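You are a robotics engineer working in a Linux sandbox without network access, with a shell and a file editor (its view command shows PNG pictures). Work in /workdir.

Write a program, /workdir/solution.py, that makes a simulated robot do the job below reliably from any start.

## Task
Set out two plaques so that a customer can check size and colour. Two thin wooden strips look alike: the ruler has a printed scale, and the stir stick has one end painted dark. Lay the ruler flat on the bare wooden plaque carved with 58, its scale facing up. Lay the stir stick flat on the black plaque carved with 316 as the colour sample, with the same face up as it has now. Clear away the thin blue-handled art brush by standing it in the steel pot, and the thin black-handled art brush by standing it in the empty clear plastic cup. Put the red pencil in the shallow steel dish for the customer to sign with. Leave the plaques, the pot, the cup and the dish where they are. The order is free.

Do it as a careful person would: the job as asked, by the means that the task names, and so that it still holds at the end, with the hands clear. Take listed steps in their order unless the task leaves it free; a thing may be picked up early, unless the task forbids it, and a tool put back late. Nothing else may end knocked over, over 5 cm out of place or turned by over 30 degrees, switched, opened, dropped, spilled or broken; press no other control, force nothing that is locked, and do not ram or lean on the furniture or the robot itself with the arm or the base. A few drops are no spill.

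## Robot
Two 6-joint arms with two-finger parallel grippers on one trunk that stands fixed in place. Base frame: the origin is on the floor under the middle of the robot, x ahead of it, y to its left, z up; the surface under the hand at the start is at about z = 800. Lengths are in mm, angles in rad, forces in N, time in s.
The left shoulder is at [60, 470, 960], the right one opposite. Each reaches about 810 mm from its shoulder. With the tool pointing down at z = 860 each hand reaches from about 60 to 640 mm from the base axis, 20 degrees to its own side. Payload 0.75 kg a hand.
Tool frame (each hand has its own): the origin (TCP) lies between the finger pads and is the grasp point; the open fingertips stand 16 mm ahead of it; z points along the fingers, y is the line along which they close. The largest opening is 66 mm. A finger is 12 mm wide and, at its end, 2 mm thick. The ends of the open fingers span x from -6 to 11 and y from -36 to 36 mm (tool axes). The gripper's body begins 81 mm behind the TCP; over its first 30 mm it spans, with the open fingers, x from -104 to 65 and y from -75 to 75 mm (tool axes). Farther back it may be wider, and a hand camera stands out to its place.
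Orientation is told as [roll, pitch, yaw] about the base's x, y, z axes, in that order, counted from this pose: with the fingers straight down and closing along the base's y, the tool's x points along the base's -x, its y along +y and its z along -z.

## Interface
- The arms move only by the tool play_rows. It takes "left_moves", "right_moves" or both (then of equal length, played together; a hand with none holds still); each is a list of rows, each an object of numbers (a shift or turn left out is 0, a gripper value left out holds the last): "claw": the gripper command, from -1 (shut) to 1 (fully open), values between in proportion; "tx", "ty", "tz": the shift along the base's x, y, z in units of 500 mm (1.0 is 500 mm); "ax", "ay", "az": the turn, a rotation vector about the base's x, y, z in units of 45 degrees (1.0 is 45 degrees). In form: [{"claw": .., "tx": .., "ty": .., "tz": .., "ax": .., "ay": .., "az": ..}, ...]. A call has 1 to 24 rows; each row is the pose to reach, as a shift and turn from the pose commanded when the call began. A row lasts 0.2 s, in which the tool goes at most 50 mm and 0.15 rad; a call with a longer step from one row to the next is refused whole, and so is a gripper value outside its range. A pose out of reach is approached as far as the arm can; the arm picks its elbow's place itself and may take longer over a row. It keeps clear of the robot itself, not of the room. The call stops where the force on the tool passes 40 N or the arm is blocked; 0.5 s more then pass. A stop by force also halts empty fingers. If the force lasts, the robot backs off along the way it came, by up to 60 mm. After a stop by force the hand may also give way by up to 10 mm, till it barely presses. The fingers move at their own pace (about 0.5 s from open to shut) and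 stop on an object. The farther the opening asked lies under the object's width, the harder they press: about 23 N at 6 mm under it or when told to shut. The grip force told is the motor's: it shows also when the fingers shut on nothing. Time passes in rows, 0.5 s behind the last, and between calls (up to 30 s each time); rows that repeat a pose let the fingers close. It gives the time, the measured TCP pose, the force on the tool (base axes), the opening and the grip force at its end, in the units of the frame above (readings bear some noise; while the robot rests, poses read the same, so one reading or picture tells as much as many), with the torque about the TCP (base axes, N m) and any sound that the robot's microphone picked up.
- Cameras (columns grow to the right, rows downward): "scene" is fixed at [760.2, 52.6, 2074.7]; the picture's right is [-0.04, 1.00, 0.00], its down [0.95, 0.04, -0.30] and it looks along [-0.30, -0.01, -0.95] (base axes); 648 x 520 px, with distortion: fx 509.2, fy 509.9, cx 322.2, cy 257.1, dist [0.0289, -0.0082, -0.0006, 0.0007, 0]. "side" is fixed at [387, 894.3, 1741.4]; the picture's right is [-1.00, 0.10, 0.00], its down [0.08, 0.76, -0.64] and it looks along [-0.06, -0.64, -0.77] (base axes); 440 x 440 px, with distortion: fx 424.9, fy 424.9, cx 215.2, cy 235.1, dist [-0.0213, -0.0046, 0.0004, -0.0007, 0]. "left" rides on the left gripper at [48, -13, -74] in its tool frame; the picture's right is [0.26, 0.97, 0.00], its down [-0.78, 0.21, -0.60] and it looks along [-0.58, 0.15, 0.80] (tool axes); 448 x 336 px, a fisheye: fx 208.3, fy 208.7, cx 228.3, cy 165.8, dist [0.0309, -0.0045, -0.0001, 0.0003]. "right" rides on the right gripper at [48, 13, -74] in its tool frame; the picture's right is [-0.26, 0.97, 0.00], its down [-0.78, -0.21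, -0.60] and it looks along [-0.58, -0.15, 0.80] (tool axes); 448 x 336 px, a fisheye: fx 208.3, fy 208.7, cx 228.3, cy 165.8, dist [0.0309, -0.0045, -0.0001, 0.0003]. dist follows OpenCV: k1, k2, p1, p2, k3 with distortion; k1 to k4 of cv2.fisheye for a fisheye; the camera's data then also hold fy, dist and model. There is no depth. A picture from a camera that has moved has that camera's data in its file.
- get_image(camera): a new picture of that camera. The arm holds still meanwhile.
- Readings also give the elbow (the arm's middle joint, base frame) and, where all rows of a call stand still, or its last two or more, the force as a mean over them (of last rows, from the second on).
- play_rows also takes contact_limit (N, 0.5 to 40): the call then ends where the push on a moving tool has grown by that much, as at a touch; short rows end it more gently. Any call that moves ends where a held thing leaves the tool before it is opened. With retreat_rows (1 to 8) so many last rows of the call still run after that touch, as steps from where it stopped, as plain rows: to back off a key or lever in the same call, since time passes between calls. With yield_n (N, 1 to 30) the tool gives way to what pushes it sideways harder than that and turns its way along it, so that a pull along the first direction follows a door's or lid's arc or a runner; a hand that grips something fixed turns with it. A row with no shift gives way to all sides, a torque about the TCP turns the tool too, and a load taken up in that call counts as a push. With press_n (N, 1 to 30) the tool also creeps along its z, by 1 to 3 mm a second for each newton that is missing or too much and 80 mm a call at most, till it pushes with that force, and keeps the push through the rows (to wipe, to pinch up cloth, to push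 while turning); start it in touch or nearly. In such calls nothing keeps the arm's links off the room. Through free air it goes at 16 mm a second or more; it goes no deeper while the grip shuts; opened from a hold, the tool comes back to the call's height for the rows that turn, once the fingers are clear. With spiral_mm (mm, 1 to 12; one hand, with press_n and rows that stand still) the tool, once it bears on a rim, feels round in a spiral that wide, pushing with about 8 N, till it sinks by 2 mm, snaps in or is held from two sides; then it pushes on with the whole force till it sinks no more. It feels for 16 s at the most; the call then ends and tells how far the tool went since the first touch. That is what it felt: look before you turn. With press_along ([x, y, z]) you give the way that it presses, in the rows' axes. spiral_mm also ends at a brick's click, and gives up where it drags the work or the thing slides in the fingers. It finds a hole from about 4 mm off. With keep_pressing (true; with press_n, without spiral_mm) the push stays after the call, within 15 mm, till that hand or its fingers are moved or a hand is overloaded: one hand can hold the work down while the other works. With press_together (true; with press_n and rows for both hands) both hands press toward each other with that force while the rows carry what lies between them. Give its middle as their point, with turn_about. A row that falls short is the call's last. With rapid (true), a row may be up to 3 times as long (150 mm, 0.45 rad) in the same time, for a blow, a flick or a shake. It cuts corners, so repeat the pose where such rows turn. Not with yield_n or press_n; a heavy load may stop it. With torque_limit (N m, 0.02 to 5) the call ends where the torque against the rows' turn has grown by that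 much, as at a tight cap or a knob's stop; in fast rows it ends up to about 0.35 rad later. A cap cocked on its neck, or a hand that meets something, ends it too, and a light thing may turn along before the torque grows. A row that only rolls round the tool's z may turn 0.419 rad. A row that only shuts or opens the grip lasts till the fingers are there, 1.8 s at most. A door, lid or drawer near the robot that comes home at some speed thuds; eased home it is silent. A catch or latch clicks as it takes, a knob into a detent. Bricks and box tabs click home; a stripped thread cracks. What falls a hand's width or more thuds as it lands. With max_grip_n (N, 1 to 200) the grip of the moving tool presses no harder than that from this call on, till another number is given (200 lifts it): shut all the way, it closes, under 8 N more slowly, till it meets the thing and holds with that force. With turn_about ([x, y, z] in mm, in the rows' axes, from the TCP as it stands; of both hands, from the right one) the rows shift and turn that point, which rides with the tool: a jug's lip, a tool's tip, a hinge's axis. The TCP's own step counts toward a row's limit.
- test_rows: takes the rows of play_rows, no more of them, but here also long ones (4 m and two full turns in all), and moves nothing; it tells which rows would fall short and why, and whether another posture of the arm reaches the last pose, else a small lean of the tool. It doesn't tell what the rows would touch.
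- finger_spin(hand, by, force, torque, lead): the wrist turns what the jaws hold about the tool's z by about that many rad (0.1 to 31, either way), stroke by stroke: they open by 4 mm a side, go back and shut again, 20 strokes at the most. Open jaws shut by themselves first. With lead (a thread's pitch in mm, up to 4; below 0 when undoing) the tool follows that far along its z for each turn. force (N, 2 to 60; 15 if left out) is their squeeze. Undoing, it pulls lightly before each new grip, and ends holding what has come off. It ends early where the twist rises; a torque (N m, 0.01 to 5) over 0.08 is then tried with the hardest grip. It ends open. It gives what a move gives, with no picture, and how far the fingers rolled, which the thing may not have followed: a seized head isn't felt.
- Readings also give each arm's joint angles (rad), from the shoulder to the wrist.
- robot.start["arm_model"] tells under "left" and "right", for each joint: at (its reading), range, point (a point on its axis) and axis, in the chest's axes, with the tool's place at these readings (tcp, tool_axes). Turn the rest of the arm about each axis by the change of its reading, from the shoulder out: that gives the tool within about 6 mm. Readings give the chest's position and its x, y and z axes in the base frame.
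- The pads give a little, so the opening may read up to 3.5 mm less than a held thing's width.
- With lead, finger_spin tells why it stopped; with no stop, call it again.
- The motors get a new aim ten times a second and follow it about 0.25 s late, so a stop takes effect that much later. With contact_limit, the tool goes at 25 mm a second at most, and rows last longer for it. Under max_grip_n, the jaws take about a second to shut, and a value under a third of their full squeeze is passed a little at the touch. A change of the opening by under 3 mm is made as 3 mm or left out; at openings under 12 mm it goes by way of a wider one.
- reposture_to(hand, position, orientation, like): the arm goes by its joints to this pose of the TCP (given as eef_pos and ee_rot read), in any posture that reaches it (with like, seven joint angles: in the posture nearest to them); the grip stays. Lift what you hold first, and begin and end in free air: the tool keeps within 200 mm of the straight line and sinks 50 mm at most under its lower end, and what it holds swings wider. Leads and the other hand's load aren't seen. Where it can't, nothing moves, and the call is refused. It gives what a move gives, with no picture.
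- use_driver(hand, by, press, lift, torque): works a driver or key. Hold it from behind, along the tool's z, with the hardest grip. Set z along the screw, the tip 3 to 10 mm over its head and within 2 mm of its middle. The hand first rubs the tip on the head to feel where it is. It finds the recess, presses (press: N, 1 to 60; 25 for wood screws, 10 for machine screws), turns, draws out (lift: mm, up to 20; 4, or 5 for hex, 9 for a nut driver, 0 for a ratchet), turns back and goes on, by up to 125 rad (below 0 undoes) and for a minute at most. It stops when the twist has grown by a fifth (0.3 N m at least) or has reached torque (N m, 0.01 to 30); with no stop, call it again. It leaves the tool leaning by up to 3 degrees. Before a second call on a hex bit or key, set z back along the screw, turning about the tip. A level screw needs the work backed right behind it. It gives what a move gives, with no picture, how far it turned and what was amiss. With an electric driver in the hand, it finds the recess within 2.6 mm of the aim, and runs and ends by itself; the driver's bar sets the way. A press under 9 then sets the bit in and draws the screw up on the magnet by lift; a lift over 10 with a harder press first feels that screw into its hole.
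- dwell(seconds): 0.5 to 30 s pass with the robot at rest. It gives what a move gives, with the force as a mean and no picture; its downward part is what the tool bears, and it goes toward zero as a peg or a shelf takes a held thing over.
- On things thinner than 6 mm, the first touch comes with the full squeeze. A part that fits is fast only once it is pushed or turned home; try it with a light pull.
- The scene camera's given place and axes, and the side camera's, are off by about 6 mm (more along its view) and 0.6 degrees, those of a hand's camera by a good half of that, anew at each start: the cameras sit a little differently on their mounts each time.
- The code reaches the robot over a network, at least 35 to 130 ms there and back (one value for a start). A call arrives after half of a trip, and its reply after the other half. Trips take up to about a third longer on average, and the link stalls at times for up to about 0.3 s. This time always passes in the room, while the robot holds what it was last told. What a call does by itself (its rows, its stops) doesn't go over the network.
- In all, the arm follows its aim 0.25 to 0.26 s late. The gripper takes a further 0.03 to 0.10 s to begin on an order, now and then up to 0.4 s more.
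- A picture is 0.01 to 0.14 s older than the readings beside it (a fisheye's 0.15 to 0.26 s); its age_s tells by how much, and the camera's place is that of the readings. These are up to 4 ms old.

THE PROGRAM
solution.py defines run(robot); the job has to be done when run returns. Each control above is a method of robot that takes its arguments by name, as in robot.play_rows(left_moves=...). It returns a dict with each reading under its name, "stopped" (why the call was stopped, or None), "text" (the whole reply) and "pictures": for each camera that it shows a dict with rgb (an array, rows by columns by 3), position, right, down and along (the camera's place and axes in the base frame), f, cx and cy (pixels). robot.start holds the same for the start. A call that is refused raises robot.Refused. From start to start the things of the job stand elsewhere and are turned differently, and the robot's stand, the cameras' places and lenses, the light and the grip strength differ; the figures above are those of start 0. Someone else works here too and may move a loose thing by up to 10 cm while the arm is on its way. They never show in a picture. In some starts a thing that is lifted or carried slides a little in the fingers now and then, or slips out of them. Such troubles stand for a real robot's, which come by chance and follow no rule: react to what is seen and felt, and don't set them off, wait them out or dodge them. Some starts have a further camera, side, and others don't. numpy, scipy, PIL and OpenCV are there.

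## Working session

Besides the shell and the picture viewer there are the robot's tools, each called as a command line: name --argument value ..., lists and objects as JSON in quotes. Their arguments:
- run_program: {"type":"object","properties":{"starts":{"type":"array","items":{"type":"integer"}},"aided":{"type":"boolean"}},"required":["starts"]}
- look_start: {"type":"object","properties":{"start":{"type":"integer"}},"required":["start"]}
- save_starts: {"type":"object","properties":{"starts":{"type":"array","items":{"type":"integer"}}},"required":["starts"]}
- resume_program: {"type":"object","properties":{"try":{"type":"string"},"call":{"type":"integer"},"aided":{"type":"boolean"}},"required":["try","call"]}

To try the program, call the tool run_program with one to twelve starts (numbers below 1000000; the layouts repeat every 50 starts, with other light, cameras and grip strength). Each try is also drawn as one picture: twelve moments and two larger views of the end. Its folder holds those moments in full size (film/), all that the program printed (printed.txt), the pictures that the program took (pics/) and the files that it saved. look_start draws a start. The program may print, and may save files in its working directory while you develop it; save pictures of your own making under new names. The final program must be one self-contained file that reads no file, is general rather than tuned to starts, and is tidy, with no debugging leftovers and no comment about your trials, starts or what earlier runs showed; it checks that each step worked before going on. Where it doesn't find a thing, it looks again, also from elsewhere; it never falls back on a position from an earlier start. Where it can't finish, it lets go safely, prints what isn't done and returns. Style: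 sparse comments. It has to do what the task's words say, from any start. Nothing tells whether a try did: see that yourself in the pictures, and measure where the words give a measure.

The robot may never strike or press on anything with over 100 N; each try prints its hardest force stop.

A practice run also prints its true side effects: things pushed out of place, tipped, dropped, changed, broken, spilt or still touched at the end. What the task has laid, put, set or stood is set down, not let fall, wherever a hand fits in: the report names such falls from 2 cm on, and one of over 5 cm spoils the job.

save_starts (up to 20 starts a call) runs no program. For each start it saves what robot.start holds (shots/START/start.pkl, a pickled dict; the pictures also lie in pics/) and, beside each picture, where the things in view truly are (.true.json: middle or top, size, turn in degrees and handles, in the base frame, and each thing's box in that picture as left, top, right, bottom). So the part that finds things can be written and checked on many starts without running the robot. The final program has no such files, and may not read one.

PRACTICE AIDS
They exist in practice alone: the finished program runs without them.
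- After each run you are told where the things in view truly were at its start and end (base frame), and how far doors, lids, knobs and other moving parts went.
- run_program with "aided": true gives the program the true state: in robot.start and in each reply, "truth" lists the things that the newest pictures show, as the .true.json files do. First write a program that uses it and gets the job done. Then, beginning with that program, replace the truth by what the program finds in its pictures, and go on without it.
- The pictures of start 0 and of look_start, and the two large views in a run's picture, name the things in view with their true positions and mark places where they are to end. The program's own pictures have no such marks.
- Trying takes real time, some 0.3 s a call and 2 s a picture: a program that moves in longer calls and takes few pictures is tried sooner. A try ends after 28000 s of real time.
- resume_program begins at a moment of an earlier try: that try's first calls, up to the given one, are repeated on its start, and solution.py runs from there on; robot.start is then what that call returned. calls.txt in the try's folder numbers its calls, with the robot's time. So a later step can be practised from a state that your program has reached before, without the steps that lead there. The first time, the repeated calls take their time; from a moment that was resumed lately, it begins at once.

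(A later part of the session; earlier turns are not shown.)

run_program --starts '[6027,6034,6013,6028,6000,6040]' --aided true

```text
start 6027: the program ran to its end; ended at 347 s after 231 calls; force stops 0; side effects: none; picture: runs/062_start6027/film.png
truly, at the start (base frame, mm): ruler middle [420.0, -320.0, 801.0], turned -90.0 degrees; bare plaque middle [560.0, -300.0, 809.0], turned -90.0 degrees; stir stick middle [420.0, 190.0, 802.0], turned -90.0 degrees; black plaque middle [560.0, 160.0, 809.0], turned -90.0 degrees; art brush middle [308.0, 299.0, 805.0], turned 63.0 degrees; brush pot middle [433.0, -34.0, 852.0], turned 0.0 degrees; art brush middle [380.0, -430.0, 805.0], turned -96.0 degrees; mixing cup middle [302.0, -114.0, 843.0], turned -46.0 degrees; pencil middle [365.0, 79.0, 804.0], turned -87.0 degrees; steel parts dish middle [422.0, 554.0, 820.0], turned -147.0 degrees
truly, at the end (base frame, mm): ruler middle [565.0, -303.0, 821.0], turned -90.0 degrees; bare plaque middle [565.0, -299.0, 809.0], turned -90.0 degrees; stir stick middle [557.0, 163.0, 821.0], turned -90.0 degrees; black plaque middle [566.0, 159.0, 809.0], turned -90.0 degrees; art brush middle [458.0, -41.0, 899.0], turned -16.0 degrees; brush pot middle [433.0, -34.0, 852.0], turned 0.0 degrees; art brush middle [323.0, -149.0, 891.0], turned -60.0 degrees; mixing cup middle [302.0, -114.0, 843.0], turned -46.0 degrees; pencil middle [393.0, 572.0, 832.0], turned -31.0 degrees; steel parts dish middle [422.0, 554.0, 820.0], turned -147.0 degrees
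Trying again: EXPERIMENT drop ruler.
Trying again: EXPERIMENT drop ruler.
Trying again: EXPERIMENT drop stir stick.
Trying again: EXPERIMENT drop stir stick.

start 6034: the program ran to its end; ended at 398 s after 259 calls; force stops 0; side effects: none; picture: runs/062_start6034/film.png
truly, at the start (base frame, mm): ruler middle [420.0, -370.0, 801.0], turned -90.0 degrees; bare plaque middle [632.0, -386.0, 809.0], turned 84.0 degrees; stir stick middle [387.0, 143.0, 802.0], turned -90.0 degrees; black plaque middle [560.0, 111.0, 809.0], turned -90.0 degrees; art brush middle [312.0, 224.0, 805.0], turned 108.0 degrees; brush pot middle [489.0, -161.0, 852.0], turned 178.0 degrees; art brush middle [298.0, -478.0, 805.0], turned -120.0 degrees; mixing cup middle [300.0, -211.0, 843.0], turned 137.0 degrees; pencil middle [320.0, -44.0, 804.0], turned -74.0 degrees; steel parts dish middle [392.0, 451.0, 820.0], turned -166.0 degrees
truly, at the end (base frame, mm): ruler middle [642.0, -391.0, 821.0], turned -97.0 degrees; bare plaque middle [645.0, -387.0, 809.0], turned 83.0 degrees; stir stick middle [565.0, 116.0, 821.0], turned -90.0 degrees; black plaque middle [564.0, 110.0, 809.0], turned -90.0 degrees; art brush middle [513.0, -173.0, 899.0], turned -28.0 degrees; brush pot middle [489.0, -161.0, 852.0], turned 178.0 degrees; art brush middle [296.0, -250.0, 890.0], turned -93.0 degrees; mixing cup middle [300.0, -209.0, 843.0], turned 138.0 degrees; pencil middle [355.0, 459.0, 833.0], turned -15.0 degrees; steel parts dish middle [392.0, 451.0, 820.0], turned -166.0 degrees
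Trying again: EXPERIMENT drop ruler.
Trying again: EXPERIMENT drop ruler.
Trying again: the ruler slipped out of the fingers.
Trying again: EXPERIMENT drop stir stick.
Trying again: EXPERIMENT drop stir stick.

start 6013: the program ran to its end; ended at 411 s after 259 calls; force stops 0; side effects: none; picture: runs/062_start6013/film.png
truly, at the start (base frame, mm): ruler middle [420.0, -420.0, 801.0], turned -90.0 degrees; bare plaque middle [624.0, -457.0, 809.0], turned -96.0 degrees; stir stick middle [420.0, 90.0, 802.0], turned -90.0 degrees; black plaque middle [560.0, 60.0, 809.0], turned -90.0 degrees; art brush middle [356.0, 114.0, 805.0], turned 100.0 degrees; brush pot middle [471.0, -209.0, 852.0], turned -117.0 degrees; art brush middle [304.0, -413.0, 805.0], turned -67.0 degrees; mixing cup middle [315.0, -234.0, 843.0], turned 99.0 degrees; pencil middle [273.0, -71.0, 804.0], turned 83.0 degrees; steel parts dish middle [480.0, 412.0, 820.0], turned 175.0 degrees
truly, at the end (base frame, mm): ruler middle [628.0, -460.0, 821.0], turned -96.0 degrees; bare plaque middle [629.0, -457.0, 809.0], turned -96.0 degrees; stir stick middle [557.0, 86.0, 821.0], turned -91.0 degrees; black plaque middle [565.0, 58.0, 809.0], turned -91.0 degrees; art brush middle [492.0, -226.0, 899.0], turned -40.0 degrees; brush pot middle [471.0, -209.0, 852.0], turned -117.0 degrees; art brush middle [317.0, -274.0, 891.0], turned -90.0 degrees; mixing cup middle [315.0, -233.0, 843.0], turned 99.0 degrees; pencil middle [452.0, 441.0, 835.0], turned 135.0 degrees; steel parts dish middle [480.0, 412.0, 820.0], turned 175.0 degrees
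Trying again: the ruler is not where it was.
Trying again: EXPERIMENT drop ruler.
Trying again: EXPERIMENT drop ruler.
Trying again: EXPERIMENT drop stir stick.
Trying again: EXPERIMENT drop stir stick.

start 6028: the program ran to its end; ended at 296 s after 178 calls; force stops 0; side effects: ruler was let fall 3 cm into its place; picture: runs/062_start6028/film.png
truly, at the start (base frame, mm): ruler middle [484.0, -335.0, 801.0], turned -101.0 degrees; bare plaque middle [714.0, -341.0, 809.0], turned -87.0 degrees; stir stick middle [476.0, 201.0, 802.0], turned -92.0 degrees; black plaque middle [610.0, 161.0, 809.0], turned -90.0 degrees; art brush middle [351.0, 264.0, 805.0], turned 127.0 degrees; brush pot middle [455.0, -64.0, 852.0], turned -91.0 degrees; art brush middle [320.0, -421.0, 805.0], turned 88.0 degrees; mixing cup middle [381.0, -171.0, 843.0], turned 176.0 degrees; pencil middle [382.0, 79.0, 804.0], turned -64.0 degrees; steel parts dish middle [520.0, 559.0, 820.0], turned 49.0 degrees
truly, at the end (base frame, mm): ruler middle [682.0, -340.0, 821.0], turned -90.0 degrees; bare plaque middle [714.0, -341.0, 809.0], turned -87.0 degrees; stir stick middle [604.0, 166.0, 821.0], turned -90.0 degrees; black plaque middle [612.0, 160.0, 809.0], turned -90.0 degrees; art brush middle [478.0, -77.0, 899.0], turned -31.0 degrees; brush pot middle [455.0, -64.0, 852.0], turned -91.0 degrees; art brush middle [342.0, -159.0, 891.0], turned 165.0 degrees; mixing cup middle [381.0, -171.0, 843.0], turned 176.0 degrees; pencil middle [481.0, 561.0, 833.0], turned 0.0 degrees; steel parts dish middle [520.0, 559.0, 820.0], turned 49.0 degrees
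truly, parts that move: right table drawer slides from 0 (shut) to 320 (open) mm: 0 at the start, 0 to 0 on the way, 0 at the end; middle table drawer slides from 0 (shut) to 320 (open) mm: 0 at the start, 0 to 0 on the way, 0 at the end
Trying again: EXPERIMENT drop ruler.
Trying again: EXPERIMENT drop stir stick.
Trying again: EXPERIMENT drop stir stick.

start 6000: the program ran to its end; ended at 372 s after 229 calls; force stops 0; side effects: none; picture: runs/062_start6000/film.png
truly, at the start (base frame, mm): ruler middle [437.0, -365.0, 801.0], turned -98.0 degrees; bare plaque middle [672.0, -346.0, 809.0], turned -94.0 degrees; stir stick middle [470.0, 190.0, 802.0], turned -90.0 degrees; black plaque middle [610.0, 160.0, 809.0], turned -90.0 degrees; art brush middle [410.0, 179.0, 805.0], turned 110.0 degrees; brush pot middle [466.0, -4.0, 852.0], turned 87.0 degrees; art brush middle [333.0, -352.0, 805.0], turned -101.0 degrees; mixing cup middle [348.0, -134.0, 843.0], turned -67.0 degrees; pencil middle [320.0, 133.0, 804.0], turned 72.0 degrees; steel parts dish middle [372.0, 522.0, 820.0], turned 50.0 degrees
truly, at the end (base frame, mm): ruler middle [668.0, -346.0, 821.0], turned -93.0 degrees; bare plaque middle [678.0, -345.0, 809.0], turned -93.0 degrees; stir stick middle [618.0, 160.0, 821.0], turned -91.0 degrees; black plaque middle [617.0, 159.0, 809.0], turned -92.0 degrees; art brush middle [491.0, -12.0, 899.0], turned -15.0 degrees; brush pot middle [466.0, -4.0, 852.0], turned 87.0 degrees; art brush middle [362.0, -172.0, 890.0], turned -72.0 degrees; mixing cup middle [348.0, -133.0, 843.0], turned -66.0 degrees; pencil middle [350.0, 553.0, 834.0], turned 120.0 degrees; steel parts dish middle [372.0, 522.0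, 820.0], turned 50.0 degrees
truly, parts that move: right table drawer slides from 0 (shut) to 320 (open) mm: 0 at the start, 0 to 0 on the way, 0 at the end; middle table drawer slides from 0 (shut) to 320 (open) mm: 0 at the start, 0 to 0 on the way, 0 at the end
Trying again: EXPERIMENT drop ruler.
Trying again: EXPERIMENT drop ruler.
Trying again: EXPERIMENT drop stir stick.
Trying again: EXPERIMENT drop stir stick.

start 6040: the program ran to its end; ended at 381 s after 242 calls; force stops 0; side effects: none; picture: runs/062_start6040/film.png
truly, at the start (base frame, mm): ruler middle [470.0, -370.0, 801.0], turned -90.0 degrees; bare plaque middle [585.0, -373.0, 809.0], turned 87.0 degrees; stir stick middle [470.0, 140.0, 802.0], turned -90.0 degrees; black plaque middle [610.0, 110.0, 809.0], turned -90.0 degrees; art brush middle [323.0, 330.0, 805.0], turned -87.0 degrees; brush pot middle [485.0, -64.0, 852.0], turned 176.0 degrees; art brush middle [302.0, -489.0, 805.0], turned 90.0 degrees; mixing cup middle [365.0, -195.0, 843.0], turned 119.0 degrees; pencil middle [385.0, 136.0, 804.0], turned 73.0 degrees; steel parts dish middle [517.0, 448.0, 820.0], turned 13.0 degrees
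truly, at the end (base frame, mm): ruler middle [601.0, -380.0, 821.0], turned -93.0 degrees; bare plaque middle [601.0, -374.0, 809.0], turned 87.0 degrees; stir stick middle [606.0, 109.0, 821.0], turned -90.0 degrees; black plaque middle [615.0, 109.0, 809.0], turned -91.0 degrees; art brush middle [492.0, -89.0, 899.0], turned -77.0 degrees; brush pot middle [485.0, -64.0, 852.0], turned 176.0 degrees; art brush middle [326.0, -184.0, 890.0], turned 166.0 degrees; mixing cup middle [365.0, -195.0, 843.0], turned 119.0 degrees; pencil middle [507.0, 488.0, 834.0], turned 105.0 degrees; steel parts dish middle [517.0, 448.0, 820.0], turned 13.0 degrees
truly, parts that move: right table drawer slides from 0 (shut) to 320 (open) mm: 0 at the start, 0 to 0 on the way, 0 at the end; middle table drawer slides from 0 (shut) to 320 (open) mm: 0 at the start, 0 to 0 on the way, 0 at the end
Trying again: the ruler slipped out of the fingers.
Trying again: EXPERIMENT drop ruler.
Trying again: EXPERIMENT drop ruler.
Trying again: EXPERIMENT drop stir stick.
Trying again: EXPERIMENT drop stir stick.
```

```bash
cd /workdir/dev; python build.py; awk 'length>120' ../solution.py; cp ../solution.py /tmp/solution_063.py; rm -rf /tmp/src_063; cp -r ../src /tmp/src_063; cat ../src/a_geometry.py ../src/f_arm.py; python -m pyflakes ../solution.py 2>&1 | head
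```

```text
"""Lays the ruler and the stir stick on their plaques, stands the brushes and puts the pencil in the dish.

The scene camera finds the things. The hand cameras follow their edges, which also tells where the
hands truly are, and every grasp and release is steered by that. Lengths in mm, angles in rad.
"""
import collections
import contextlib
import copy
import dataclasses
import functools
import itertools

import cv2
import numpy as np
from scipy import ndimage, optimize
from scipy.spatial.transform import Rotation

TABLE = 800.0
UP = np.array([0.0, 0.0, 1.0])
DOWN = np.diag([-1.0, 1.0, -1.0])
SIDE = {"left": -1, "right": 1}


# ---------------------------------------------------------------- geometry

def rot(vector):
    return Rotation.from_rotvec(vector).as_matrix()


def turn_of(matrix):
    return Rotation.from_matrix(np.array(matrix)).as_rotvec()


def rot_about(axis, angle):
    i, j = (axis + 1) % 3, (axis + 2) % 3
    R = np.zeros(np.shape(angle) + (3, 3))
    R[..., axis, axis] = 1
    R[..., i, i] = R[..., j, j] = np.cos(angle)
    R[..., j, i], R[..., i, j] = np.sin(angle), -np.sin(angle)
    return R


rot_x, rot_y, rot_z = (functools.partial(rot_about, axis) for axis in range(3))


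def norm(vector):
    return np.linalg.norm(vector, axis=-1)


def unit(vector):
    return vector / np.maximum(norm(vector), 1e-9)[..., None]


def dots(a, b):
    return (a * b).sum(-1)


def ramp(value, low, high):
    return np.clip((value - float(low)) / float(high - low), 0, 1)


def vectors(*parts):
    return np.stack(np.broadcast_arrays(*parts), -1).astype(float)


def combinations(*choices):
    return np.array(list(itertools.product(*choices)), float).T


class Pose:
    """A place and three axes, the columns of R; or an array of such poses."""

    def __init__(self, p, R):
        self.p = np.asarray(p, float)
        self.R = np.broadcast_to(R, self.p.shape + (3,))

    def __getitem__(self, index):
        return Pose(self.p[index], self.R[index])

    def __matmul__(self, inner):
        return Pose(self.p + dots(self.R, inner.p[..., None, :]), self.R @ inner.R)

    @property
    def yaw(self):
        return np.arctan2(self.R[..., 1, 0], self.R[..., 0, 0])

    def inverse(self):
        back = np.swapaxes(self.R, -1, -2)
        return Pose(-dots(back, self.p[..., None, :]), back)

    def place(self, points):
        return np.asarray(points) @ np.swapaxes(self.R, -1, -2) + (self.p if self.p.ndim == 1 else self.p[..., None, :])

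    def local(self, points):
        return (np.asarray(points) - self.p) @ self.R

    def shifted(self, shift):
        return Pose(self.p + shift, self.R)

    def twisted(self, twist):
        return Pose(self.p + twist[:3], rot(twist[3:]) @ self.R)

    def twist_to(self, end):
        return np.r_[end.p - self.p, turn_of(end.R @ self.R.T)]


class View:
    """A picture with its lens and the camera's pose."""

    def __init__(self, picture):
        self.rgb = picture["rgb"].astype(np.float32)
        self.pose = Pose(picture["position"], Rotation.from_matrix(
            np.column_stack([picture["right"], picture["down"], picture["along"]])).as_matrix())
        self.focal = np.array([picture["f"], picture.get("fy", picture["f"])])
        self.middle = np.array([picture["cx"], picture["cy"]])
        self.dist = np.r_[picture.get("dist", []), np.zeros(5)]
        self.fisheye = picture.get("model") == "fisheye"

    def at(self, pose):
        view = copy.copy(self)
        view.pose = pose
        return view

    def project(self, points):
        x, y, z = np.moveaxis(self.pose.local(points), -1, 0)
        k = self.dist
        if self.fisheye:
            r = np.maximum(np.hypot(x, y), 1e-9)
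            angle = np.minimum(np.arctan2(r, z), 1.7)
            scale = angle * np.polyval([k[3], k[2], k[1], k[0], 1], angle ** 2) / r
            u, v = x * scale, y * scale
        else:
            a, b = (np.clip(c / np.maximum(z, 1), -1.5, 1.5) for c in (x, y))
            r2 = a * a + b * b
            scale = np.polyval([k[4], k[1], k[0], 1], r2)
            u = a * scale + 2 * k[2] * a * b + k[3] * (r2 + 2 * a * a)
            v = b * scale + k[2] * (r2 + 2 * b * b) + 2 * k[3] * a * b
        return np.stack([u, v], -1) * self.focal + self.middle

    def shows(self, pixels, margin=4):
        size = np.array(self.rgb.shape[1::-1])
        inside = ((pixels > margin) & (pixels < size - 1 - margin)).all(-1)
        if self.fisheye:
            inside &= np.linalg.norm(pixels - self.middle, axis=-1) < size[0] / 2 - margin
        return inside

    def colours(self, pixels):
        flat = pixels.reshape(len(pixels), -1, 2).astype(np.float32)
        colours = cv2.remap(self.rgb, flat[..., 0], flat[..., 1], cv2.INTER_LINEAR, borderMode=cv2.BORDER_REPLICATE)
        return colours.reshape(*pixels.shape[:-1], 3)

    def changes(self, earlier, points):
        """From 0 to 1, how much each point looks unlike it did in an earlier picture of the same camera."""
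        difference = copy.copy(self)
        difference.rgb = cv2.GaussianBlur(self.rgb - earlier.rgb, (0, 0), 0.8)
        grain = np.median(norm(difference.rgb))
        return ramp(norm(difference.colours(self.project(points))), 2 * grain + 4, 3 * grain + 9)


# ---------------------------------------------------------------- the arms' kinematics and shape

UPPER_ARM, FOREARM, HAND, BEND = 305.9, 300.0, 199.7, 0.1974
LOWEST, HIGHEST = np.array([[-2.0, -1.5, 0.62, -2.0, 0.4, -2.8], [2.0, 1.12, 2.95, 2.0, 2.08, 2.8]])
JOINT_ENDS = np.array([[-3.0, -1.75, 0.1, -3.0, -1.75, -3.0], [3.0, 1.19, 3.05, 3.0, 2.15, 3.0]])
FINGERTIP = np.array([3.7, 0, 16.3])


def other(hand):
    return "left" if hand == "right" else "right"


def shoulder(hand):
    return np.array([60.0, -470.0 * SIDE[hand], 960.0])


def skeleton(hand, joints):
    """The elbow, the wrist and the tool's pose."""
    q, side = np.moveaxis(joints, -1, 0), SIDE[hand]
    fore = rot_z(side * q[0]) @ rot_y(q[1] + q[2])
    elbow = shoulder(hand) + UPPER_ARM * (rot_z(side * q[0]) @ rot_y(q[1] + BEND))[..., 2]
    wrist = elbow + FOREARM * fore[..., 2]
    R = fore @ rot_z(side * q[3]) @ rot_y(q[4]) @ rot_z(side * q[5])
    return elbow, wrist, Pose(wrist + HAND * R[..., 2], R)


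def tool_at(hand, joints):
    return skeleton(hand, joints)[2]


def joints_for(hand, tool):
    """The joint angles for a tool pose; the arm is stretched out toward one that is too far."""
    wrist, side = tool.p - HAND * tool.R[..., 2] - shoulder(hand), SIDE[hand]
    bend = np.arccos(np.clip((dots(wrist, wrist) - UPPER_ARM ** 2 - FOREARM ** 2) / (2 * UPPER_ARM * FOREARM), -1, 1))
    lean = (np.arctan2(norm(wrist[..., :2]), wrist[..., 2])
            - np.arctan2(FOREARM * np.sin(bend), UPPER_ARM + FOREARM * np.cos(bend)))
    heading = np.arctan2(wrist[..., 1], wrist[..., 0])
    M = rot_y(-lean - bend) @ rot_z(-heading) @ tool.R
    return vectors(side * heading, lean - BEND, bend + BEND, side * np.arctan2(M[..., 1, 2], M[..., 0, 2]),
                   np.arccos(np.clip(M[..., 2, 2], -1, 1)), side * np.arctan2(M[..., 2, 1], -M[..., 2, 0]))


def strain(joints):
    """What a posture costs; infinite outside the range in which the arm works well."""
    elbow, twist, wrist, roll = np.moveaxis(joints, -1, 0)[2:]
    beyond = np.maximum([(1.15 - elbow) / 0.25, (0.85 - elbow) / 0.05, np.abs(twist) / 1.5,
                         (0.8 - wrist) / 0.25, (np.abs(roll) - 2.4) / 0.3], 0)
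    return np.where(((joints > LOWEST) & (joints < HIGHEST)).all(-1), (beyond ** 2).sum(0), np.inf)


def gripper_balls(opening):
    """Balls (x, y, z, radius) that cover the gripper, in the tool frame."""
    finger = np.array([[0, 1.4, 15, 1.4], [3.7, 1.4, 15, 1.4], [7.4, 1.4, 15, 1.4], [-1, 3, 8, 3], [7, 3, 8, 3],
                       [-2.5, 5, -2, 5], [7, 5, -2, 5], [-4, 8, -15, 8], [7, 8, -15, 8], [-5, 14, -32, 14],
                       [8, 14, -32, 14], [-8, 20, -58, 21], [8, 20, -58, 21], [8, 38, -58, 20]])
    finger[:, 1] += opening / 2
    body = [[0, y, -100, 27] for y in (-54, -27, 0, 27, 54)] + [
        [45, -14, -88, 24], [45, 14, -88, 24], [42, 0, -122, 28], [-50, 0, -116, 30], [-80, -10, -106, 28],
        [-80, 10, -106, 28], [0, 0, -130, 42], [0, 0, -165, 42]]
    return np.vstack([finger, finger * [1, -1, 1, 1], body])


def arm_balls(hand, joints, opening):
    """The middles and radii of balls that cover the gripper and the forearm."""
    elbow, wrist, tool = skeleton(hand, joints)
    balls = gripper_balls(opening)
    fore = wrist[..., None, :] + np.linspace(0, 1, 9)[:, None] * (elbow - wrist)[..., None, :]
    return np.concatenate([tool.place(balls[:, :3]), fore], -2), np.r_[balls[:, 3], [42] * 9]


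def first_hit(eye, rays, middles, radii):
    """How far each ray runs before it meets one of the balls."""
    along = rays @ (middles - eye).T
    hit = (dots(middles - eye, middles - eye) - along ** 2 < radii ** 2) & (along > 0)
    return np.where(hit, along, np.inf).min(1)


# ---------------------------------------------------------------- moving an arm

LIGHT_PUSH, BARE_TOUCH = 4, 1
ROW_UNITS = np.repeat([500, np.pi / 4], 3)


def read_pose(reply, hand):
    return Pose(reply[f"{hand}_eef_pos"], Rotation.from_euler("xyz", reply[f"{hand}_ee_rot"]).as_matrix() @ DOWN)


class Arm:
    """Takes the tool to true poses, making up for the joints' offsets, sag and friction."""

    def __init__(self, robot, world, hand):
        self.robot, self.world, self.hand = robot, world, hand
        self.way = np.zeros(6)
        self.read(robot.start)

    def read(self, reply):
        self.squeezing = reply[f"{self.hand}_grip_force"] > 5
        self.world.openings[self.hand] = reply[f"{self.hand}_opening"]
        self.world.moved(self.hand, read_pose(reply, self.hand))

    @property
    def tool(self):
        return self.world.tool(self.hand)

    @property
    def opening(self):
        return self.world.openings[self.hand]

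    def command_for(self, joints):
        """Each joint trails its command the way it last went, and the shoulder gives under the arm's weight."""
        load = norm((skeleton(self.hand, joints)[1] - shoulder(self.hand))[:2]) / 400
        friction = np.array([0.16, 0.35 + 0.65 * load, 0.36, 0.13, 0.16, 0.16])
        return joints + np.radians(self.way * friction - [0, 1.4 * load, 0, 0, 0, 0])

    def play(self, commands, opening=None, push=0, **options):
        """Plays joint angles as rows; the first stands for the pose commanded so far."""
        if push:
            options.update(press_n=push, press_along=[0, 0, -1])
        tools = tool_at(self.hand, np.array(commands))
        for first in range(0, len(commands) - 1, 24):
            twists = [tools[first].twist_to(tool) / ROW_UNITS for tool in tools[first + 1:first + 25]]
            rows = [dict(zip(("tx", "ty", "tz", "ax", "ay", "az"), twist.tolist())) for twist in twists]
            if opening is not None:
                rows[0]["claw"] = float(np.clip(opening / 33 - 1, -1, 1))
            try:
                reply = self.robot.play_rows(**{f"{self.hand}_moves": rows}, **options)
            except self.robot.Refused as refusal:
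                raise Setback(f"the {self.hand} arm refused a move: {refusal}") from refusal
            self.read(reply)
            stopped = reply["stopped"] or ("a pose was out of reach" if "out of reach" in reply["text"] else "")
            thing = self.world.held[self.hand]
            if thing and (self.opening < 0.45 * thing.width or "left the tool" in stopped):
                self.world.held[self.hand] = None
                raise Setback(f"the {thing.name} slipped out of the fingers")
            if stopped:
                raise Setback(f"the {self.hand} arm did not finish a move ({stopped})")

    def follow(self, poses, step=20, opening=None, push=0):
        joints = self.world.joints(self.hand)
        stops = [self.command_for(joints)]
        for pose in poses:
            aim = np.clip(self.world.reading_for(self.hand, pose), *JOINT_ENDS)
            self.way = np.where(np.abs(aim - joints) > 0.003, np.sign(aim - joints), self.way)
            stops.append(self.command_for(aim))
            joints = aim
        self.play([stops[0], *sweep(self.hand, stops, step, step / 330), stops[-1]], opening, push)

    def stay(self, rows, opening=None, push=0, **options):
        self.play([self.world.joints(self.hand)] * (rows + 1), opening, push, **options)

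    def slide(self, pose, step=20):
        self.follow(between(self.tool, pose, 30), step)

    def is_at(self, pose, tolerance):
        twist = self.tool.twist_to(pose)
        return (norm(twist[:2]) < tolerance and abs(twist[2]) < 1.5 * tolerance and norm(twist[3:]) < tolerance / 110)

    def settle(self, pose, tolerance, tries=5):
        for _ in range(tries):
            if not self.is_at(pose, tolerance):
                self.slide(pose)

    def touch(self, pose):
        """Goes down to the pose and feels on until the fingertips bear lightly."""
        self.follow([pose.shifted(1.5 * UP)], step=6)
        for _ in range(4):
            before = self.tool.p[2]
            self.stay(4, push=LIGHT_PUSH)
            if before - self.tool.p[2] < 1:
                break

    def set_opening(self, opening, push=0):
        self.stay(3, opening, push)

    def grip(self):
        """Shuts the jaws; the fingertips may catch on the table on the way, which halts them."""
        for _ in range(3):
            with contextlib.suppress(Setback):
                return self.set_opening(0, BARE_TOUCH)
        raise Setback(f"the {self.hand} fingers do not shut")

    @contextlib.contextmanager
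    def loose_grip(self):
        """Holds so lightly that the load pivots between the fingertips under its own weight."""
        try:
            self.stay(3, 0, max_grip_n=1)
            yield
        finally:
            self.stay(5, 0, max_grip_n=200)
python3.13: No module named pyflakes
```

run_program --starts '[7000,7001,7002,7003,7004,7005,7006,7007,7008,7009,7010,7011]'

```text
start 7000: the program ran to its end; ended at 201 s after 133 calls; force stops 0; side effects: none; picture: runs/063_start7000/film.png
truly, at the start (base frame, mm): ruler middle [437.0, -365.0, 801.0], turned -98.0 degrees; bare plaque middle [672.0, -346.0, 809.0], turned -94.0 degrees; stir stick middle [470.0, 190.0, 802.0], turned -90.0 degrees; black plaque middle [610.0, 160.0, 809.0], turned -90.0 degrees; art brush middle [410.0, 179.0, 805.0], turned 110.0 degrees; brush pot middle [466.0, -4.0, 852.0], turned 87.0 degrees; art brush middle [333.0, -352.0, 805.0], turned -101.0 degrees; mixing cup middle [348.0, -134.0, 843.0], turned -67.0 degrees; pencil middle [320.0, 133.0, 804.0], turned 72.0 degrees; steel parts dish middle [372.0, 522.0, 820.0], turned 50.0 degrees
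truly, at the end (base frame, mm): ruler middle [661.0, -344.0, 821.0], turned -94.0 degrees; bare plaque middle [672.0, -346.0, 809.0], turned -94.0 degrees; stir stick middle [602.0, 179.0, 821.0], turned -90.0 degrees; black plaque middle [610.0, 160.0, 809.0], turned -90.0 degrees; art brush middle [491.0, -12.0, 899.0], turned -15.0 degrees; brush pot middle [466.0, -4.0, 852.0], turned 87.0 degrees; art brush middle [360.0, -173.0, 890.0], turned -74.0 degrees; mixing cup middle [348.0, -133.0, 843.0], turned -67.0 degrees; pencil middle [352.0, 554.0, 834.0], turned 120.0 degrees; steel parts dish middle [372.0, 522.0, 820.0], turned 50.0 degrees
truly, parts that move: right table drawer slides from 0 (shut) to 320 (open) mm: 0 at the start, 0 to 0 on the way, 0 at the end; middle table drawer slides from 0 (shut) to 320 (open) mm: 0 at the start, 0 to 0 on the way, 0 at the end

start 7001: the program ran to its end; ended at 228 s after 152 calls; force stops 0; side effects: none; picture: runs/063_start7001/film.png
truly, at the start (base frame, mm): ruler middle [392.0, -379.0, 801.0], turned -91.0 degrees; bare plaque middle [625.0, -351.0, 809.0], turned 80.0 degrees; stir stick middle [436.0, 154.0, 802.0], turned -92.0 degrees; black plaque middle [560.0, 160.0, 809.0], turned -90.0 degrees; art brush middle [274.0, 302.0, 805.0], turned 100.0 degrees; brush pot middle [437.0, -78.0, 852.0], turned 82.0 degrees; art brush middle [285.0, -327.0, 805.0], turned -113.0 degrees; mixing cup middle [309.0, -94.0, 843.0], turned 126.0 degrees; pencil middle [306.0, 145.0, 804.0], turned 0.0 degrees; steel parts dish middle [430.0, 591.0, 820.0], turned 45.0 degrees
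truly, at the end (base frame, mm): ruler middle [617.0, -347.0, 821.0], turned -100.0 degrees; bare plaque middle [625.0, -351.0, 809.0], turned 80.0 degrees; stir stick middle [552.0, 159.0, 821.0], turned -90.0 degrees; black plaque middle [560.0, 160.0, 809.0], turned -90.0 degrees; art brush middle [437.0, -104.0, 899.0], turned -90.0 degrees; brush pot middle [437.0, -78.0, 852.0], turned 82.0 degrees; art brush middle [331.0, -128.0, 890.0], turned -59.0 degrees; mixing cup middle [308.0, -93.0, 843.0], turned 126.0 degrees; pencil middle [422.0, 556.0, 833.0], turned 75.0 degrees; steel parts dish middle [430.0, 591.0, 820.0], turned 45.0 degrees
Trying again: the ruler slipped out of the fingers.

start 7002: the program ran to its end; ended at 270 s after 171 calls; force stops 0; side effects: none; picture: runs/063_start7002/film.png
truly, at the start (base frame, mm): ruler middle [470.0, -370.0, 801.0], turned -90.0 degrees; bare plaque middle [604.0, -397.0, 809.0], turned 95.0 degrees; stir stick middle [470.0, 140.0, 802.0], turned -90.0 degrees; black plaque middle [610.0, 111.0, 809.0], turned -90.0 degrees; art brush middle [386.0, 316.0, 805.0], turned 80.0 degrees; brush pot middle [500.0, -110.0, 852.0], turned -90.0 degrees; art brush middle [383.0, -545.0, 805.0], turned 105.0 degrees; mixing cup middle [347.0, -189.0, 843.0], turned -9.0 degrees; pencil middle [395.0, -30.0, 804.0], turned -58.0 degrees; steel parts dish middle [439.0, 521.0, 820.0], turned -95.0 degrees
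truly, at the end (base frame, mm): ruler middle [605.0, -398.0, 821.0], turned -85.0 degrees; bare plaque middle [604.0, -397.0, 809.0], turned 95.0 degrees; stir stick middle [600.0, 132.0, 821.0], turned -90.0 degrees; black plaque middle [610.0, 111.0, 809.0], turned -90.0 degrees; art brush middle [526.0, -116.0, 899.0], turned -13.0 degrees; brush pot middle [500.0, -110.0, 852.0], turned -90.0 degrees; art brush middle [306.0, -183.0, 890.0], turned 170.0 degrees; mixing cup middle [347.0, -189.0, 843.0], turned -9.0 degrees; pencil middle [404.0, 521.0, 833.0], turned 0.0 degrees; steel parts dish middle [439.0, 521.0, 820.0], turned -95.0 degrees
truly, parts that move: right table drawer slides from 0 (shut) to 320 (open) mm: 0 at the start, 0 to 0 on the way, 0 at the end; middle table drawer slides from 0 (shut) to 320 (open) mm: 0 at the start, 0 to 0 on the way, 0 at the end

start 7003: the program ran to its end; ended at 203 s after 132 calls; force stops 0; side effects: none; picture: runs/063_start7003/film.png
truly, at the start (base frame, mm): ruler middle [420.0, -320.0, 801.0], turned -90.0 degrees; bare plaque middle [523.0, -400.0, 809.0], turned -89.0 degrees; stir stick middle [420.0, 190.0, 802.0], turned -90.0 degrees; black plaque middle [560.0, 160.0, 809.0], turned -90.0 degrees; art brush middle [298.0, 327.0, 805.0], turned -50.0 degrees; brush pot middle [450.0, -60.0, 852.0], turned -90.0 degrees; art brush middle [271.0, -353.0, 805.0], turned -72.0 degrees; mixing cup middle [333.0, -169.0, 843.0], turned 104.0 degrees; pencil middle [315.0, -16.0, 804.0], turned 20.0 degrees; steel parts dish middle [355.0, 544.0, 820.0], turned 76.0 degrees
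truly, at the end (base frame, mm): ruler middle [523.0, -397.0, 821.0], turned -89.0 degrees; bare plaque middle [523.0, -400.0, 809.0], turned -89.0 degrees; stir stick middle [551.0, 165.0, 821.0], turned -90.0 degrees; black plaque middle [560.0, 160.0, 809.0], turned -90.0 degrees; art brush middle [471.0, -77.0, 899.0], turned -33.0 degrees; brush pot middle [450.0, -60.0, 852.0], turned -90.0 degrees; art brush middle [344.0, -208.0, 890.0], turned -75.0 degrees; mixing cup middle [333.0, -168.0, 843.0], turned 104.0 degrees; pencil middle [325.0, 515.0, 834.0], turned 44.0 degrees; steel parts dish middle [355.0, 544.0, 820.0], turned 76.0 degrees

start 7004: the program ran to its end; ended at 232 s after 151 calls; force stops 0; side effects: none; picture: runs/063_start7004/film.png
truly, at the start (base frame, mm): ruler middle [420.0, -370.0, 801.0], turned -90.0 degrees; bare plaque middle [590.0, -432.0, 809.0], turned 101.0 degrees; stir stick middle [444.0, 107.0, 802.0], turned -93.0 degrees; black plaque middle [560.0, 110.0, 809.0], turned -90.0 degrees; art brush middle [279.0, 216.0, 805.0], turned -63.0 degrees; brush pot middle [440.0, -145.0, 852.0], turned -1.0 degrees; art brush middle [298.0, -467.0, 805.0], turned 125.0 degrees; mixing cup middle [286.0, -192.0, 843.0], turned 141.0 degrees; pencil middle [373.0, -1.0, 804.0], turned 63.0 degrees; steel parts dish middle [451.0, 517.0, 820.0], turned -133.0 degrees
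truly, at the end (base frame, mm): ruler middle [590.0, -431.0, 821.0], turned -80.0 degrees; bare plaque middle [590.0, -432.0, 809.0], turned 101.0 degrees; stir stick middle [562.0, 130.0, 821.0], turned -90.0 degrees; black plaque middle [560.0, 110.0, 809.0], turned -90.0 degrees; art brush middle [456.0, -166.0, 899.0], turned -50.0 degrees; brush pot middle [440.0, -145.0, 852.0], turned -1.0 degrees; art brush middle [252.0, -170.0, 890.0], turned 147.0 degrees; mixing cup middle [286.0, -192.0, 843.0], turned 141.0 degrees; pencil middle [434.0, 544.0, 832.0], turned 120.0 degrees; steel parts dish middle [451.0, 517.0, 820.0], turned -133.0 degrees

start 7005: the program ran to its end; ended at 254 s after 158 calls; force stops 0; side effects: none; picture: runs/063_start7005/film.png
truly, at the start (base frame, mm): ruler middle [420.0, -420.0, 801.0], turned -90.0 degrees; bare plaque middle [616.0, -455.0, 809.0], turned 83.0 degrees; stir stick middle [420.0, 90.0, 802.0], turned -90.0 degrees; black plaque middle [565.0, 37.0, 809.0], turned -86.0 degrees; art brush middle [287.0, 184.0, 805.0], turned -61.0 degrees; brush pot middle [421.0, -122.0, 852.0], turned -62.0 degrees; art brush middle [312.0, -415.0, 805.0], turned 106.0 degrees; mixing cup middle [290.0, -194.0, 843.0], turned 124.0 degrees; pencil middle [309.0, 6.0, 804.0], turned -32.0 degrees; steel parts dish middle [413.0, 456.0, 820.0], turned -53.0 degrees
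truly, at the end (base frame, mm): ruler middle [614.0, -456.0, 821.0], turned -97.0 degrees; bare plaque middle [616.0, -455.0, 809.0], turned 83.0 degrees; stir stick middle [554.0, 60.0, 821.0], turned -87.0 degrees; black plaque middle [565.0, 37.0, 809.0], turned -86.0 degrees; art brush middle [443.0, -136.0, 899.0], turned -33.0 degrees; brush pot middle [421.0, -122.0, 852.0], turned -62.0 degrees; art brush middle [250.0, -183.0, 891.0], turned 165.0 degrees; mixing cup middle [290.0, -194.0, 843.0], turned 124.0 degrees; pencil middle [378.0, 438.0, 833.0], turned 28.0 degrees; steel parts dish middle [413.0, 456.0, 820.0], turned -53.0 degrees

start 7006: the program ran to its end; ended at 237 s after 145 calls; force stops 0; side effects: none; picture: runs/063_start7006/film.png
truly, at the start (base frame, mm): ruler middle [471.0, -521.0, 801.0], turned -98.0 degrees; bare plaque middle [622.0, -430.0, 809.0], turned 85.0 degrees; stir stick middle [470.0, 90.0, 802.0], turned -90.0 degrees; black plaque middle [610.0, 61.0, 809.0], turned -90.0 degrees; art brush middle [436.0, 83.0, 805.0], turned -87.0 degrees; brush pot middle [500.0, -160.0, 852.0], turned -90.0 degrees; art brush middle [335.0, -545.0, 805.0], turned -60.0 degrees; mixing cup middle [386.0, -258.0, 843.0], turned 64.0 degrees; pencil middle [361.0, -105.0, 804.0], turned 144.0 degrees; steel parts dish middle [525.0, 375.0, 820.0], turned 97.0 degrees; right table drawer middle [511.0, -305.0, 701.0], slid to 0.0 (shut 0.0, open 320.0)
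truly, at the end (base frame, mm): ruler middle [625.0, -432.0, 821.0], turned -94.0 degrees; bare plaque middle [622.0, -430.0, 809.0], turned 85.0 degrees; stir stick middle [603.0, 71.0, 821.0], turned -90.0 degrees; black plaque middle [610.0, 61.0, 809.0], turned -90.0 degrees; art brush middle [526.0, -161.0, 899.0], turned -1.0 degrees; brush pot middle [500.0, -160.0, 852.0], turned -90.0 degrees; art brush middle [387.0, -299.0, 889.0], turned -92.0 degrees; mixing cup middle [386.0, -257.0, 843.0], turned 64.0 degrees; pencil middle [490.0, 363.0, 833.0], turned -164.0 degrees; steel parts dish middle [525.0, 375.0, 820.0], turned 97.0 degrees
truly, parts that move: right table drawer slides from 0 (shut) to 320 (open) mm: 0 at the start, 0 to 0 on the way, 0 at the end; middle table drawer slides from 0 (shut) to 320 (open) mm: 0 at the start, 0 to 0 on the way, 0 at the end
Trying again: the black brush is not where it was.

start 7007: the program ran to its end; ended at 250 s after 158 calls; force stops 1, the hardest at 40 N; side effects: none; picture: runs/063_start7007/film.png
truly, at the start (base frame, mm): ruler middle [420.0, -420.0, 801.0], turned -90.0 degrees; bare plaque middle [567.0, -428.0, 809.0], turned -78.0 degrees; stir stick middle [420.0, 90.0, 802.0], turned -90.0 degrees; black plaque middle [560.0, 60.0, 809.0], turned -90.0 degrees; art brush middle [339.0, 248.0, 805.0], turned -84.0 degrees; brush pot middle [426.0, -121.0, 852.0], turned 168.0 degrees; art brush middle [362.0, -460.0, 805.0], turned 93.0 degrees; mixing cup middle [335.0, -254.0, 843.0], turned -65.0 degrees; pencil middle [321.0, 13.0, 804.0], turned 99.0 degrees; steel parts dish middle [466.0, 416.0, 820.0], turned -85.0 degrees
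truly, at the end (base frame, mm): ruler middle [567.0, -427.0, 821.0], turned -77.0 degrees; bare plaque middle [567.0, -428.0, 809.0], turned -78.0 degrees; stir stick middle [552.0, 75.0, 821.0], turned -90.0 degrees; black plaque middle [560.0, 61.0, 809.0], turned -90.0 degrees; art brush middle [447.0, -138.0, 899.0], turned -33.0 degrees; brush pot middle [426.0, -121.0, 852.0], turned 168.0 degrees; art brush middle [295.0, -244.0, 890.0], turned 166.0 degrees; mixing cup middle [336.0, -254.0, 843.0], turned -65.0 degrees; pencil middle [434.0, 433.0, 833.0], turned 150.0 degrees; steel parts dish middle [466.0, 416.0, 820.0], turned -85.0 degrees

start 7008: the program ran to its end; ended at 275 s after 173 calls; force stops 0; side effects: none; picture: runs/063_start7008/film.png
truly, at the start (base frame, mm): ruler middle [433.0, -404.0, 801.0], turned -90.0 degrees; bare plaque middle [558.0, -408.0, 809.0], turned 87.0 degrees; stir stick middle [406.0, 99.0, 802.0], turned -100.0 degrees; black plaque middle [560.0, 61.0, 809.0], turned -90.0 degrees; art brush middle [325.0, 268.0, 805.0], turned -100.0 degrees; brush pot middle [430.0, -123.0, 852.0], turned -167.0 degrees; art brush middle [306.0, -498.0, 805.0], turned 50.0 degrees; mixing cup middle [330.0, -265.0, 843.0], turned 115.0 degrees; pencil middle [261.0, -60.0, 804.0], turned 79.0 degrees; steel parts dish middle [467.0, 493.0, 820.0], turned 120.0 degrees
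truly, at the end (base frame, mm): ruler middle [556.0, -404.0, 821.0], turned -93.0 degrees; bare plaque middle [558.0, -408.0, 809.0], turned 87.0 degrees; stir stick middle [551.0, 74.0, 821.0], turned -90.0 degrees; black plaque middle [560.0, 61.0, 809.0], turned -90.0 degrees; art brush middle [451.0, -140.0, 899.0], turned -34.0 degrees; brush pot middle [430.0, -123.0, 852.0], turned -167.0 degrees; art brush middle [290.0, -255.0, 890.0], turned 167.0 degrees; mixing cup middle [330.0, -265.0, 843.0], turned 116.0 degrees; pencil middle [434.0, 511.0, 834.0], turned 150.0 degrees; steel parts dish middle [467.0, 493.0, 820.0], turned 120.0 degrees
Trying again: the black brush is not where it was.

start 7009: the program ran to its end; ended at 218 s after 138 calls; force stops 0; side effects: none; picture: runs/063_start7009/film.png
truly, at the start (base frame, mm): ruler middle [517.0, -290.0, 801.0], turned -105.0 degrees; bare plaque middle [711.0, -324.0, 809.0], turned -86.0 degrees; stir stick middle [470.0, 190.0, 802.0], turned -90.0 degrees; black plaque middle [610.0, 161.0, 809.0], turned -90.0 degrees; art brush middle [386.0, 299.0, 805.0], turned 116.0 degrees; brush pot middle [478.0, -22.0, 852.0], turned -164.0 degrees; art brush middle [348.0, -350.0, 805.0], turned 123.0 degrees; mixing cup middle [383.0, -170.0, 843.0], turned -57.0 degrees; pencil middle [323.0, 96.0, 804.0], turned 75.0 degrees; steel parts dish middle [383.0, 523.0, 820.0], turned 106.0 degrees
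truly, at the end (base frame, mm): ruler middle [694.0, -327.0, 821.0], turned -86.0 degrees; bare plaque middle [711.0, -324.0, 809.0], turned -86.0 degrees; stir stick middle [601.0, 184.0, 821.0], turned 90.0 degrees; black plaque middle [610.0, 161.0, 809.0], turned -90.0 degrees; art brush middle [504.0, -26.0, 899.0], turned -11.0 degrees; brush pot middle [478.0, -22.0, 852.0], turned -164.0 degrees; art brush middle [343.0, -161.0, 890.0], turned 168.0 degrees; mixing cup middle [383.0, -170.0, 843.0], turned -57.0 degrees; pencil middle [363.0, 556.0, 834.0], turned 120.0 degrees; steel parts dish middle [383.0, 523.0, 820.0], turned 106.0 degrees
truly, parts that move: right table drawer slides from 0 (shut) to 320 (open) mm: 0 at the start, 0 to 0 on the way, 0 at the end; middle table drawer slides from 0 (shut) to 320 (open) mm: 0 at the start, 0 to 0 on the way, 0 at the end

start 7010: the program ran to its end; ended at 192 s after 133 calls; force stops 0; side effects: none; picture: runs/063_start7010/film.png
truly, at the start (base frame, mm): ruler middle [420.0, -320.0, 801.0], turned -90.0 degrees; bare plaque middle [539.0, -408.0, 809.0], turned 88.0 degrees; stir stick middle [420.0, 190.0, 802.0], turned -90.0 degrees; black plaque middle [560.0, 161.0, 809.0], turned -90.0 degrees; art brush middle [338.0, 251.0, 805.0], turned -86.0 degrees; brush pot middle [434.0, -42.0, 852.0], turned 13.0 degrees; art brush middle [373.0, -335.0, 805.0], turned -81.0 degrees; mixing cup middle [282.0, -110.0, 843.0], turned 163.0 degrees; pencil middle [276.0, 138.0, 804.0], turned -92.0 degrees; steel parts dish middle [374.0, 500.0, 820.0], turned 135.0 degrees
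truly, at the end (base frame, mm): ruler middle [538.0, -409.0, 821.0], turned -92.0 degrees; bare plaque middle [539.0, -408.0, 809.0], turned 88.0 degrees; stir stick middle [549.0, 162.0, 821.0], turned -90.0 degrees; black plaque middle [560.0, 161.0, 809.0], turned -90.0 degrees; art brush middle [434.0, -68.0, 899.0], turned -90.0 degrees; brush pot middle [434.0, -42.0, 852.0], turned 13.0 degrees; art brush middle [302.0, -146.0, 891.0], turned -60.0 degrees; mixing cup middle [282.0, -109.0, 843.0], turned 163.0 degrees; pencil middle [342.0, 520.0, 833.0], turned -30.0 degrees; steel parts dish middle [374.0, 500.0, 820.0], turned 135.0 degrees

start 7011: the program ran to its end; ended at 242 s after 155 calls; force stops 0; side effects: none; picture: runs/063_start7011/film.png
truly, at the start (base frame, mm): ruler middle [470.0, -370.0, 801.0], turned -90.0 degrees; bare plaque middle [660.0, -429.0, 809.0], turned -98.0 degrees; stir stick middle [470.0, 140.0, 802.0], turned -90.0 degrees; black plaque middle [606.0, 70.0, 809.0], turned -91.0 degrees; art brush middle [375.0, 283.0, 805.0], turned -97.0 degrees; brush pot middle [463.0, -75.0, 852.0], turned -21.0 degrees; art brush middle [345.0, -440.0, 805.0], turned -52.0 degrees; mixing cup middle [364.0, -232.0, 843.0], turned 97.0 degrees; pencil middle [393.0, 68.0, 804.0], turned 89.0 degrees; steel parts dish middle [408.0, 506.0, 820.0], turned -102.0 degrees
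truly, at the end (base frame, mm): ruler middle [652.0, -421.0, 821.0], turned -97.0 degrees; bare plaque middle [660.0, -429.0, 809.0], turned -98.0 degrees; stir stick middle [590.0, 86.0, 821.0], turned -91.0 degrees; black plaque middle [606.0, 70.0, 809.0], turned -91.0 degrees; art brush middle [488.0, -84.0, 899.0], turned -27.0 degrees; brush pot middle [463.0, -75.0, 852.0], turned -21.0 degrees; art brush middle [365.0, -273.0, 890.0], turned -90.0 degrees; mixing cup middle [364.0, -231.0, 843.0], turned 97.0 degrees; pencil middle [375.0, 521.0, 833.0], turned 150.0 degrees; steel parts dish middle [408.0, 506.0, 820.0], turned -102.0 degrees
truly, parts that move: right table drawer slides from 0 (shut) to 320 (open) mm: 0 at the start, 0 to 0 on the way, 0 at the end; middle table drawer slides from 0 (shut) to 320 (open) mm: 0 at the start, 0 to 0 on the way, 0 at the end
Trying again: the ruler is not where it was.
```

```bash
cd /workdir; cat dev/ends.py; python dev/ends.py $(cd runs; ls -d 063_start*); ls runs/063_start7007 runs/063_start7007/film; grep -n -i "force\|stop" runs/063_start7007/calls.txt | head
```

```text
import sys,glob,json,cv2,numpy as np
sys.path.insert(0,'/workdir/dev')
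from sol import View,vectors
def top(f,cell=2.0):
    c=json.load(open(f[:-4]+'.json')); c['rgb']=cv2.imread(f); v=View(c)
    x,y=np.meshgrid(np.arange(170,800,cell),np.arange(-680,680,cell),indexing='ij')
    return np.clip(v.colours(v.project(vectors(x,y,820))),0,255).astype(np.uint8)
out=[]
for a in sys.argv[1:]:
    f=a if a.endswith('.png') else sorted(glob.glob(f'/workdir/runs/{a}/pics/*_scene.png'))[-1]
    im=top(f); cv2.putText(im,f.split('/')[-3][4:]+' '+f.split('/')[-1][:3],(4,16),0,.6,(0,255,255),2); out.append(im)
out+=[out[0]*0]*(len(out)%2)
cv2.imwrite('/workdir/view/ends.png',np.vstack([np.hstack(out[i:i+2]) for i in range(0,len(out),2)]))
runs/063_start7007:
calls.txt
film
film.png
pics
printed.txt
solution.py

runs/063_start7007/film:
00_0s.png
01_21s.png
02_43s.png
03_55s.png
04_74s.png
05_93s.png
06_110s.png
07_135s.png
08_167s.png
09_188s.png
10_225s.png
11_250s.png
```

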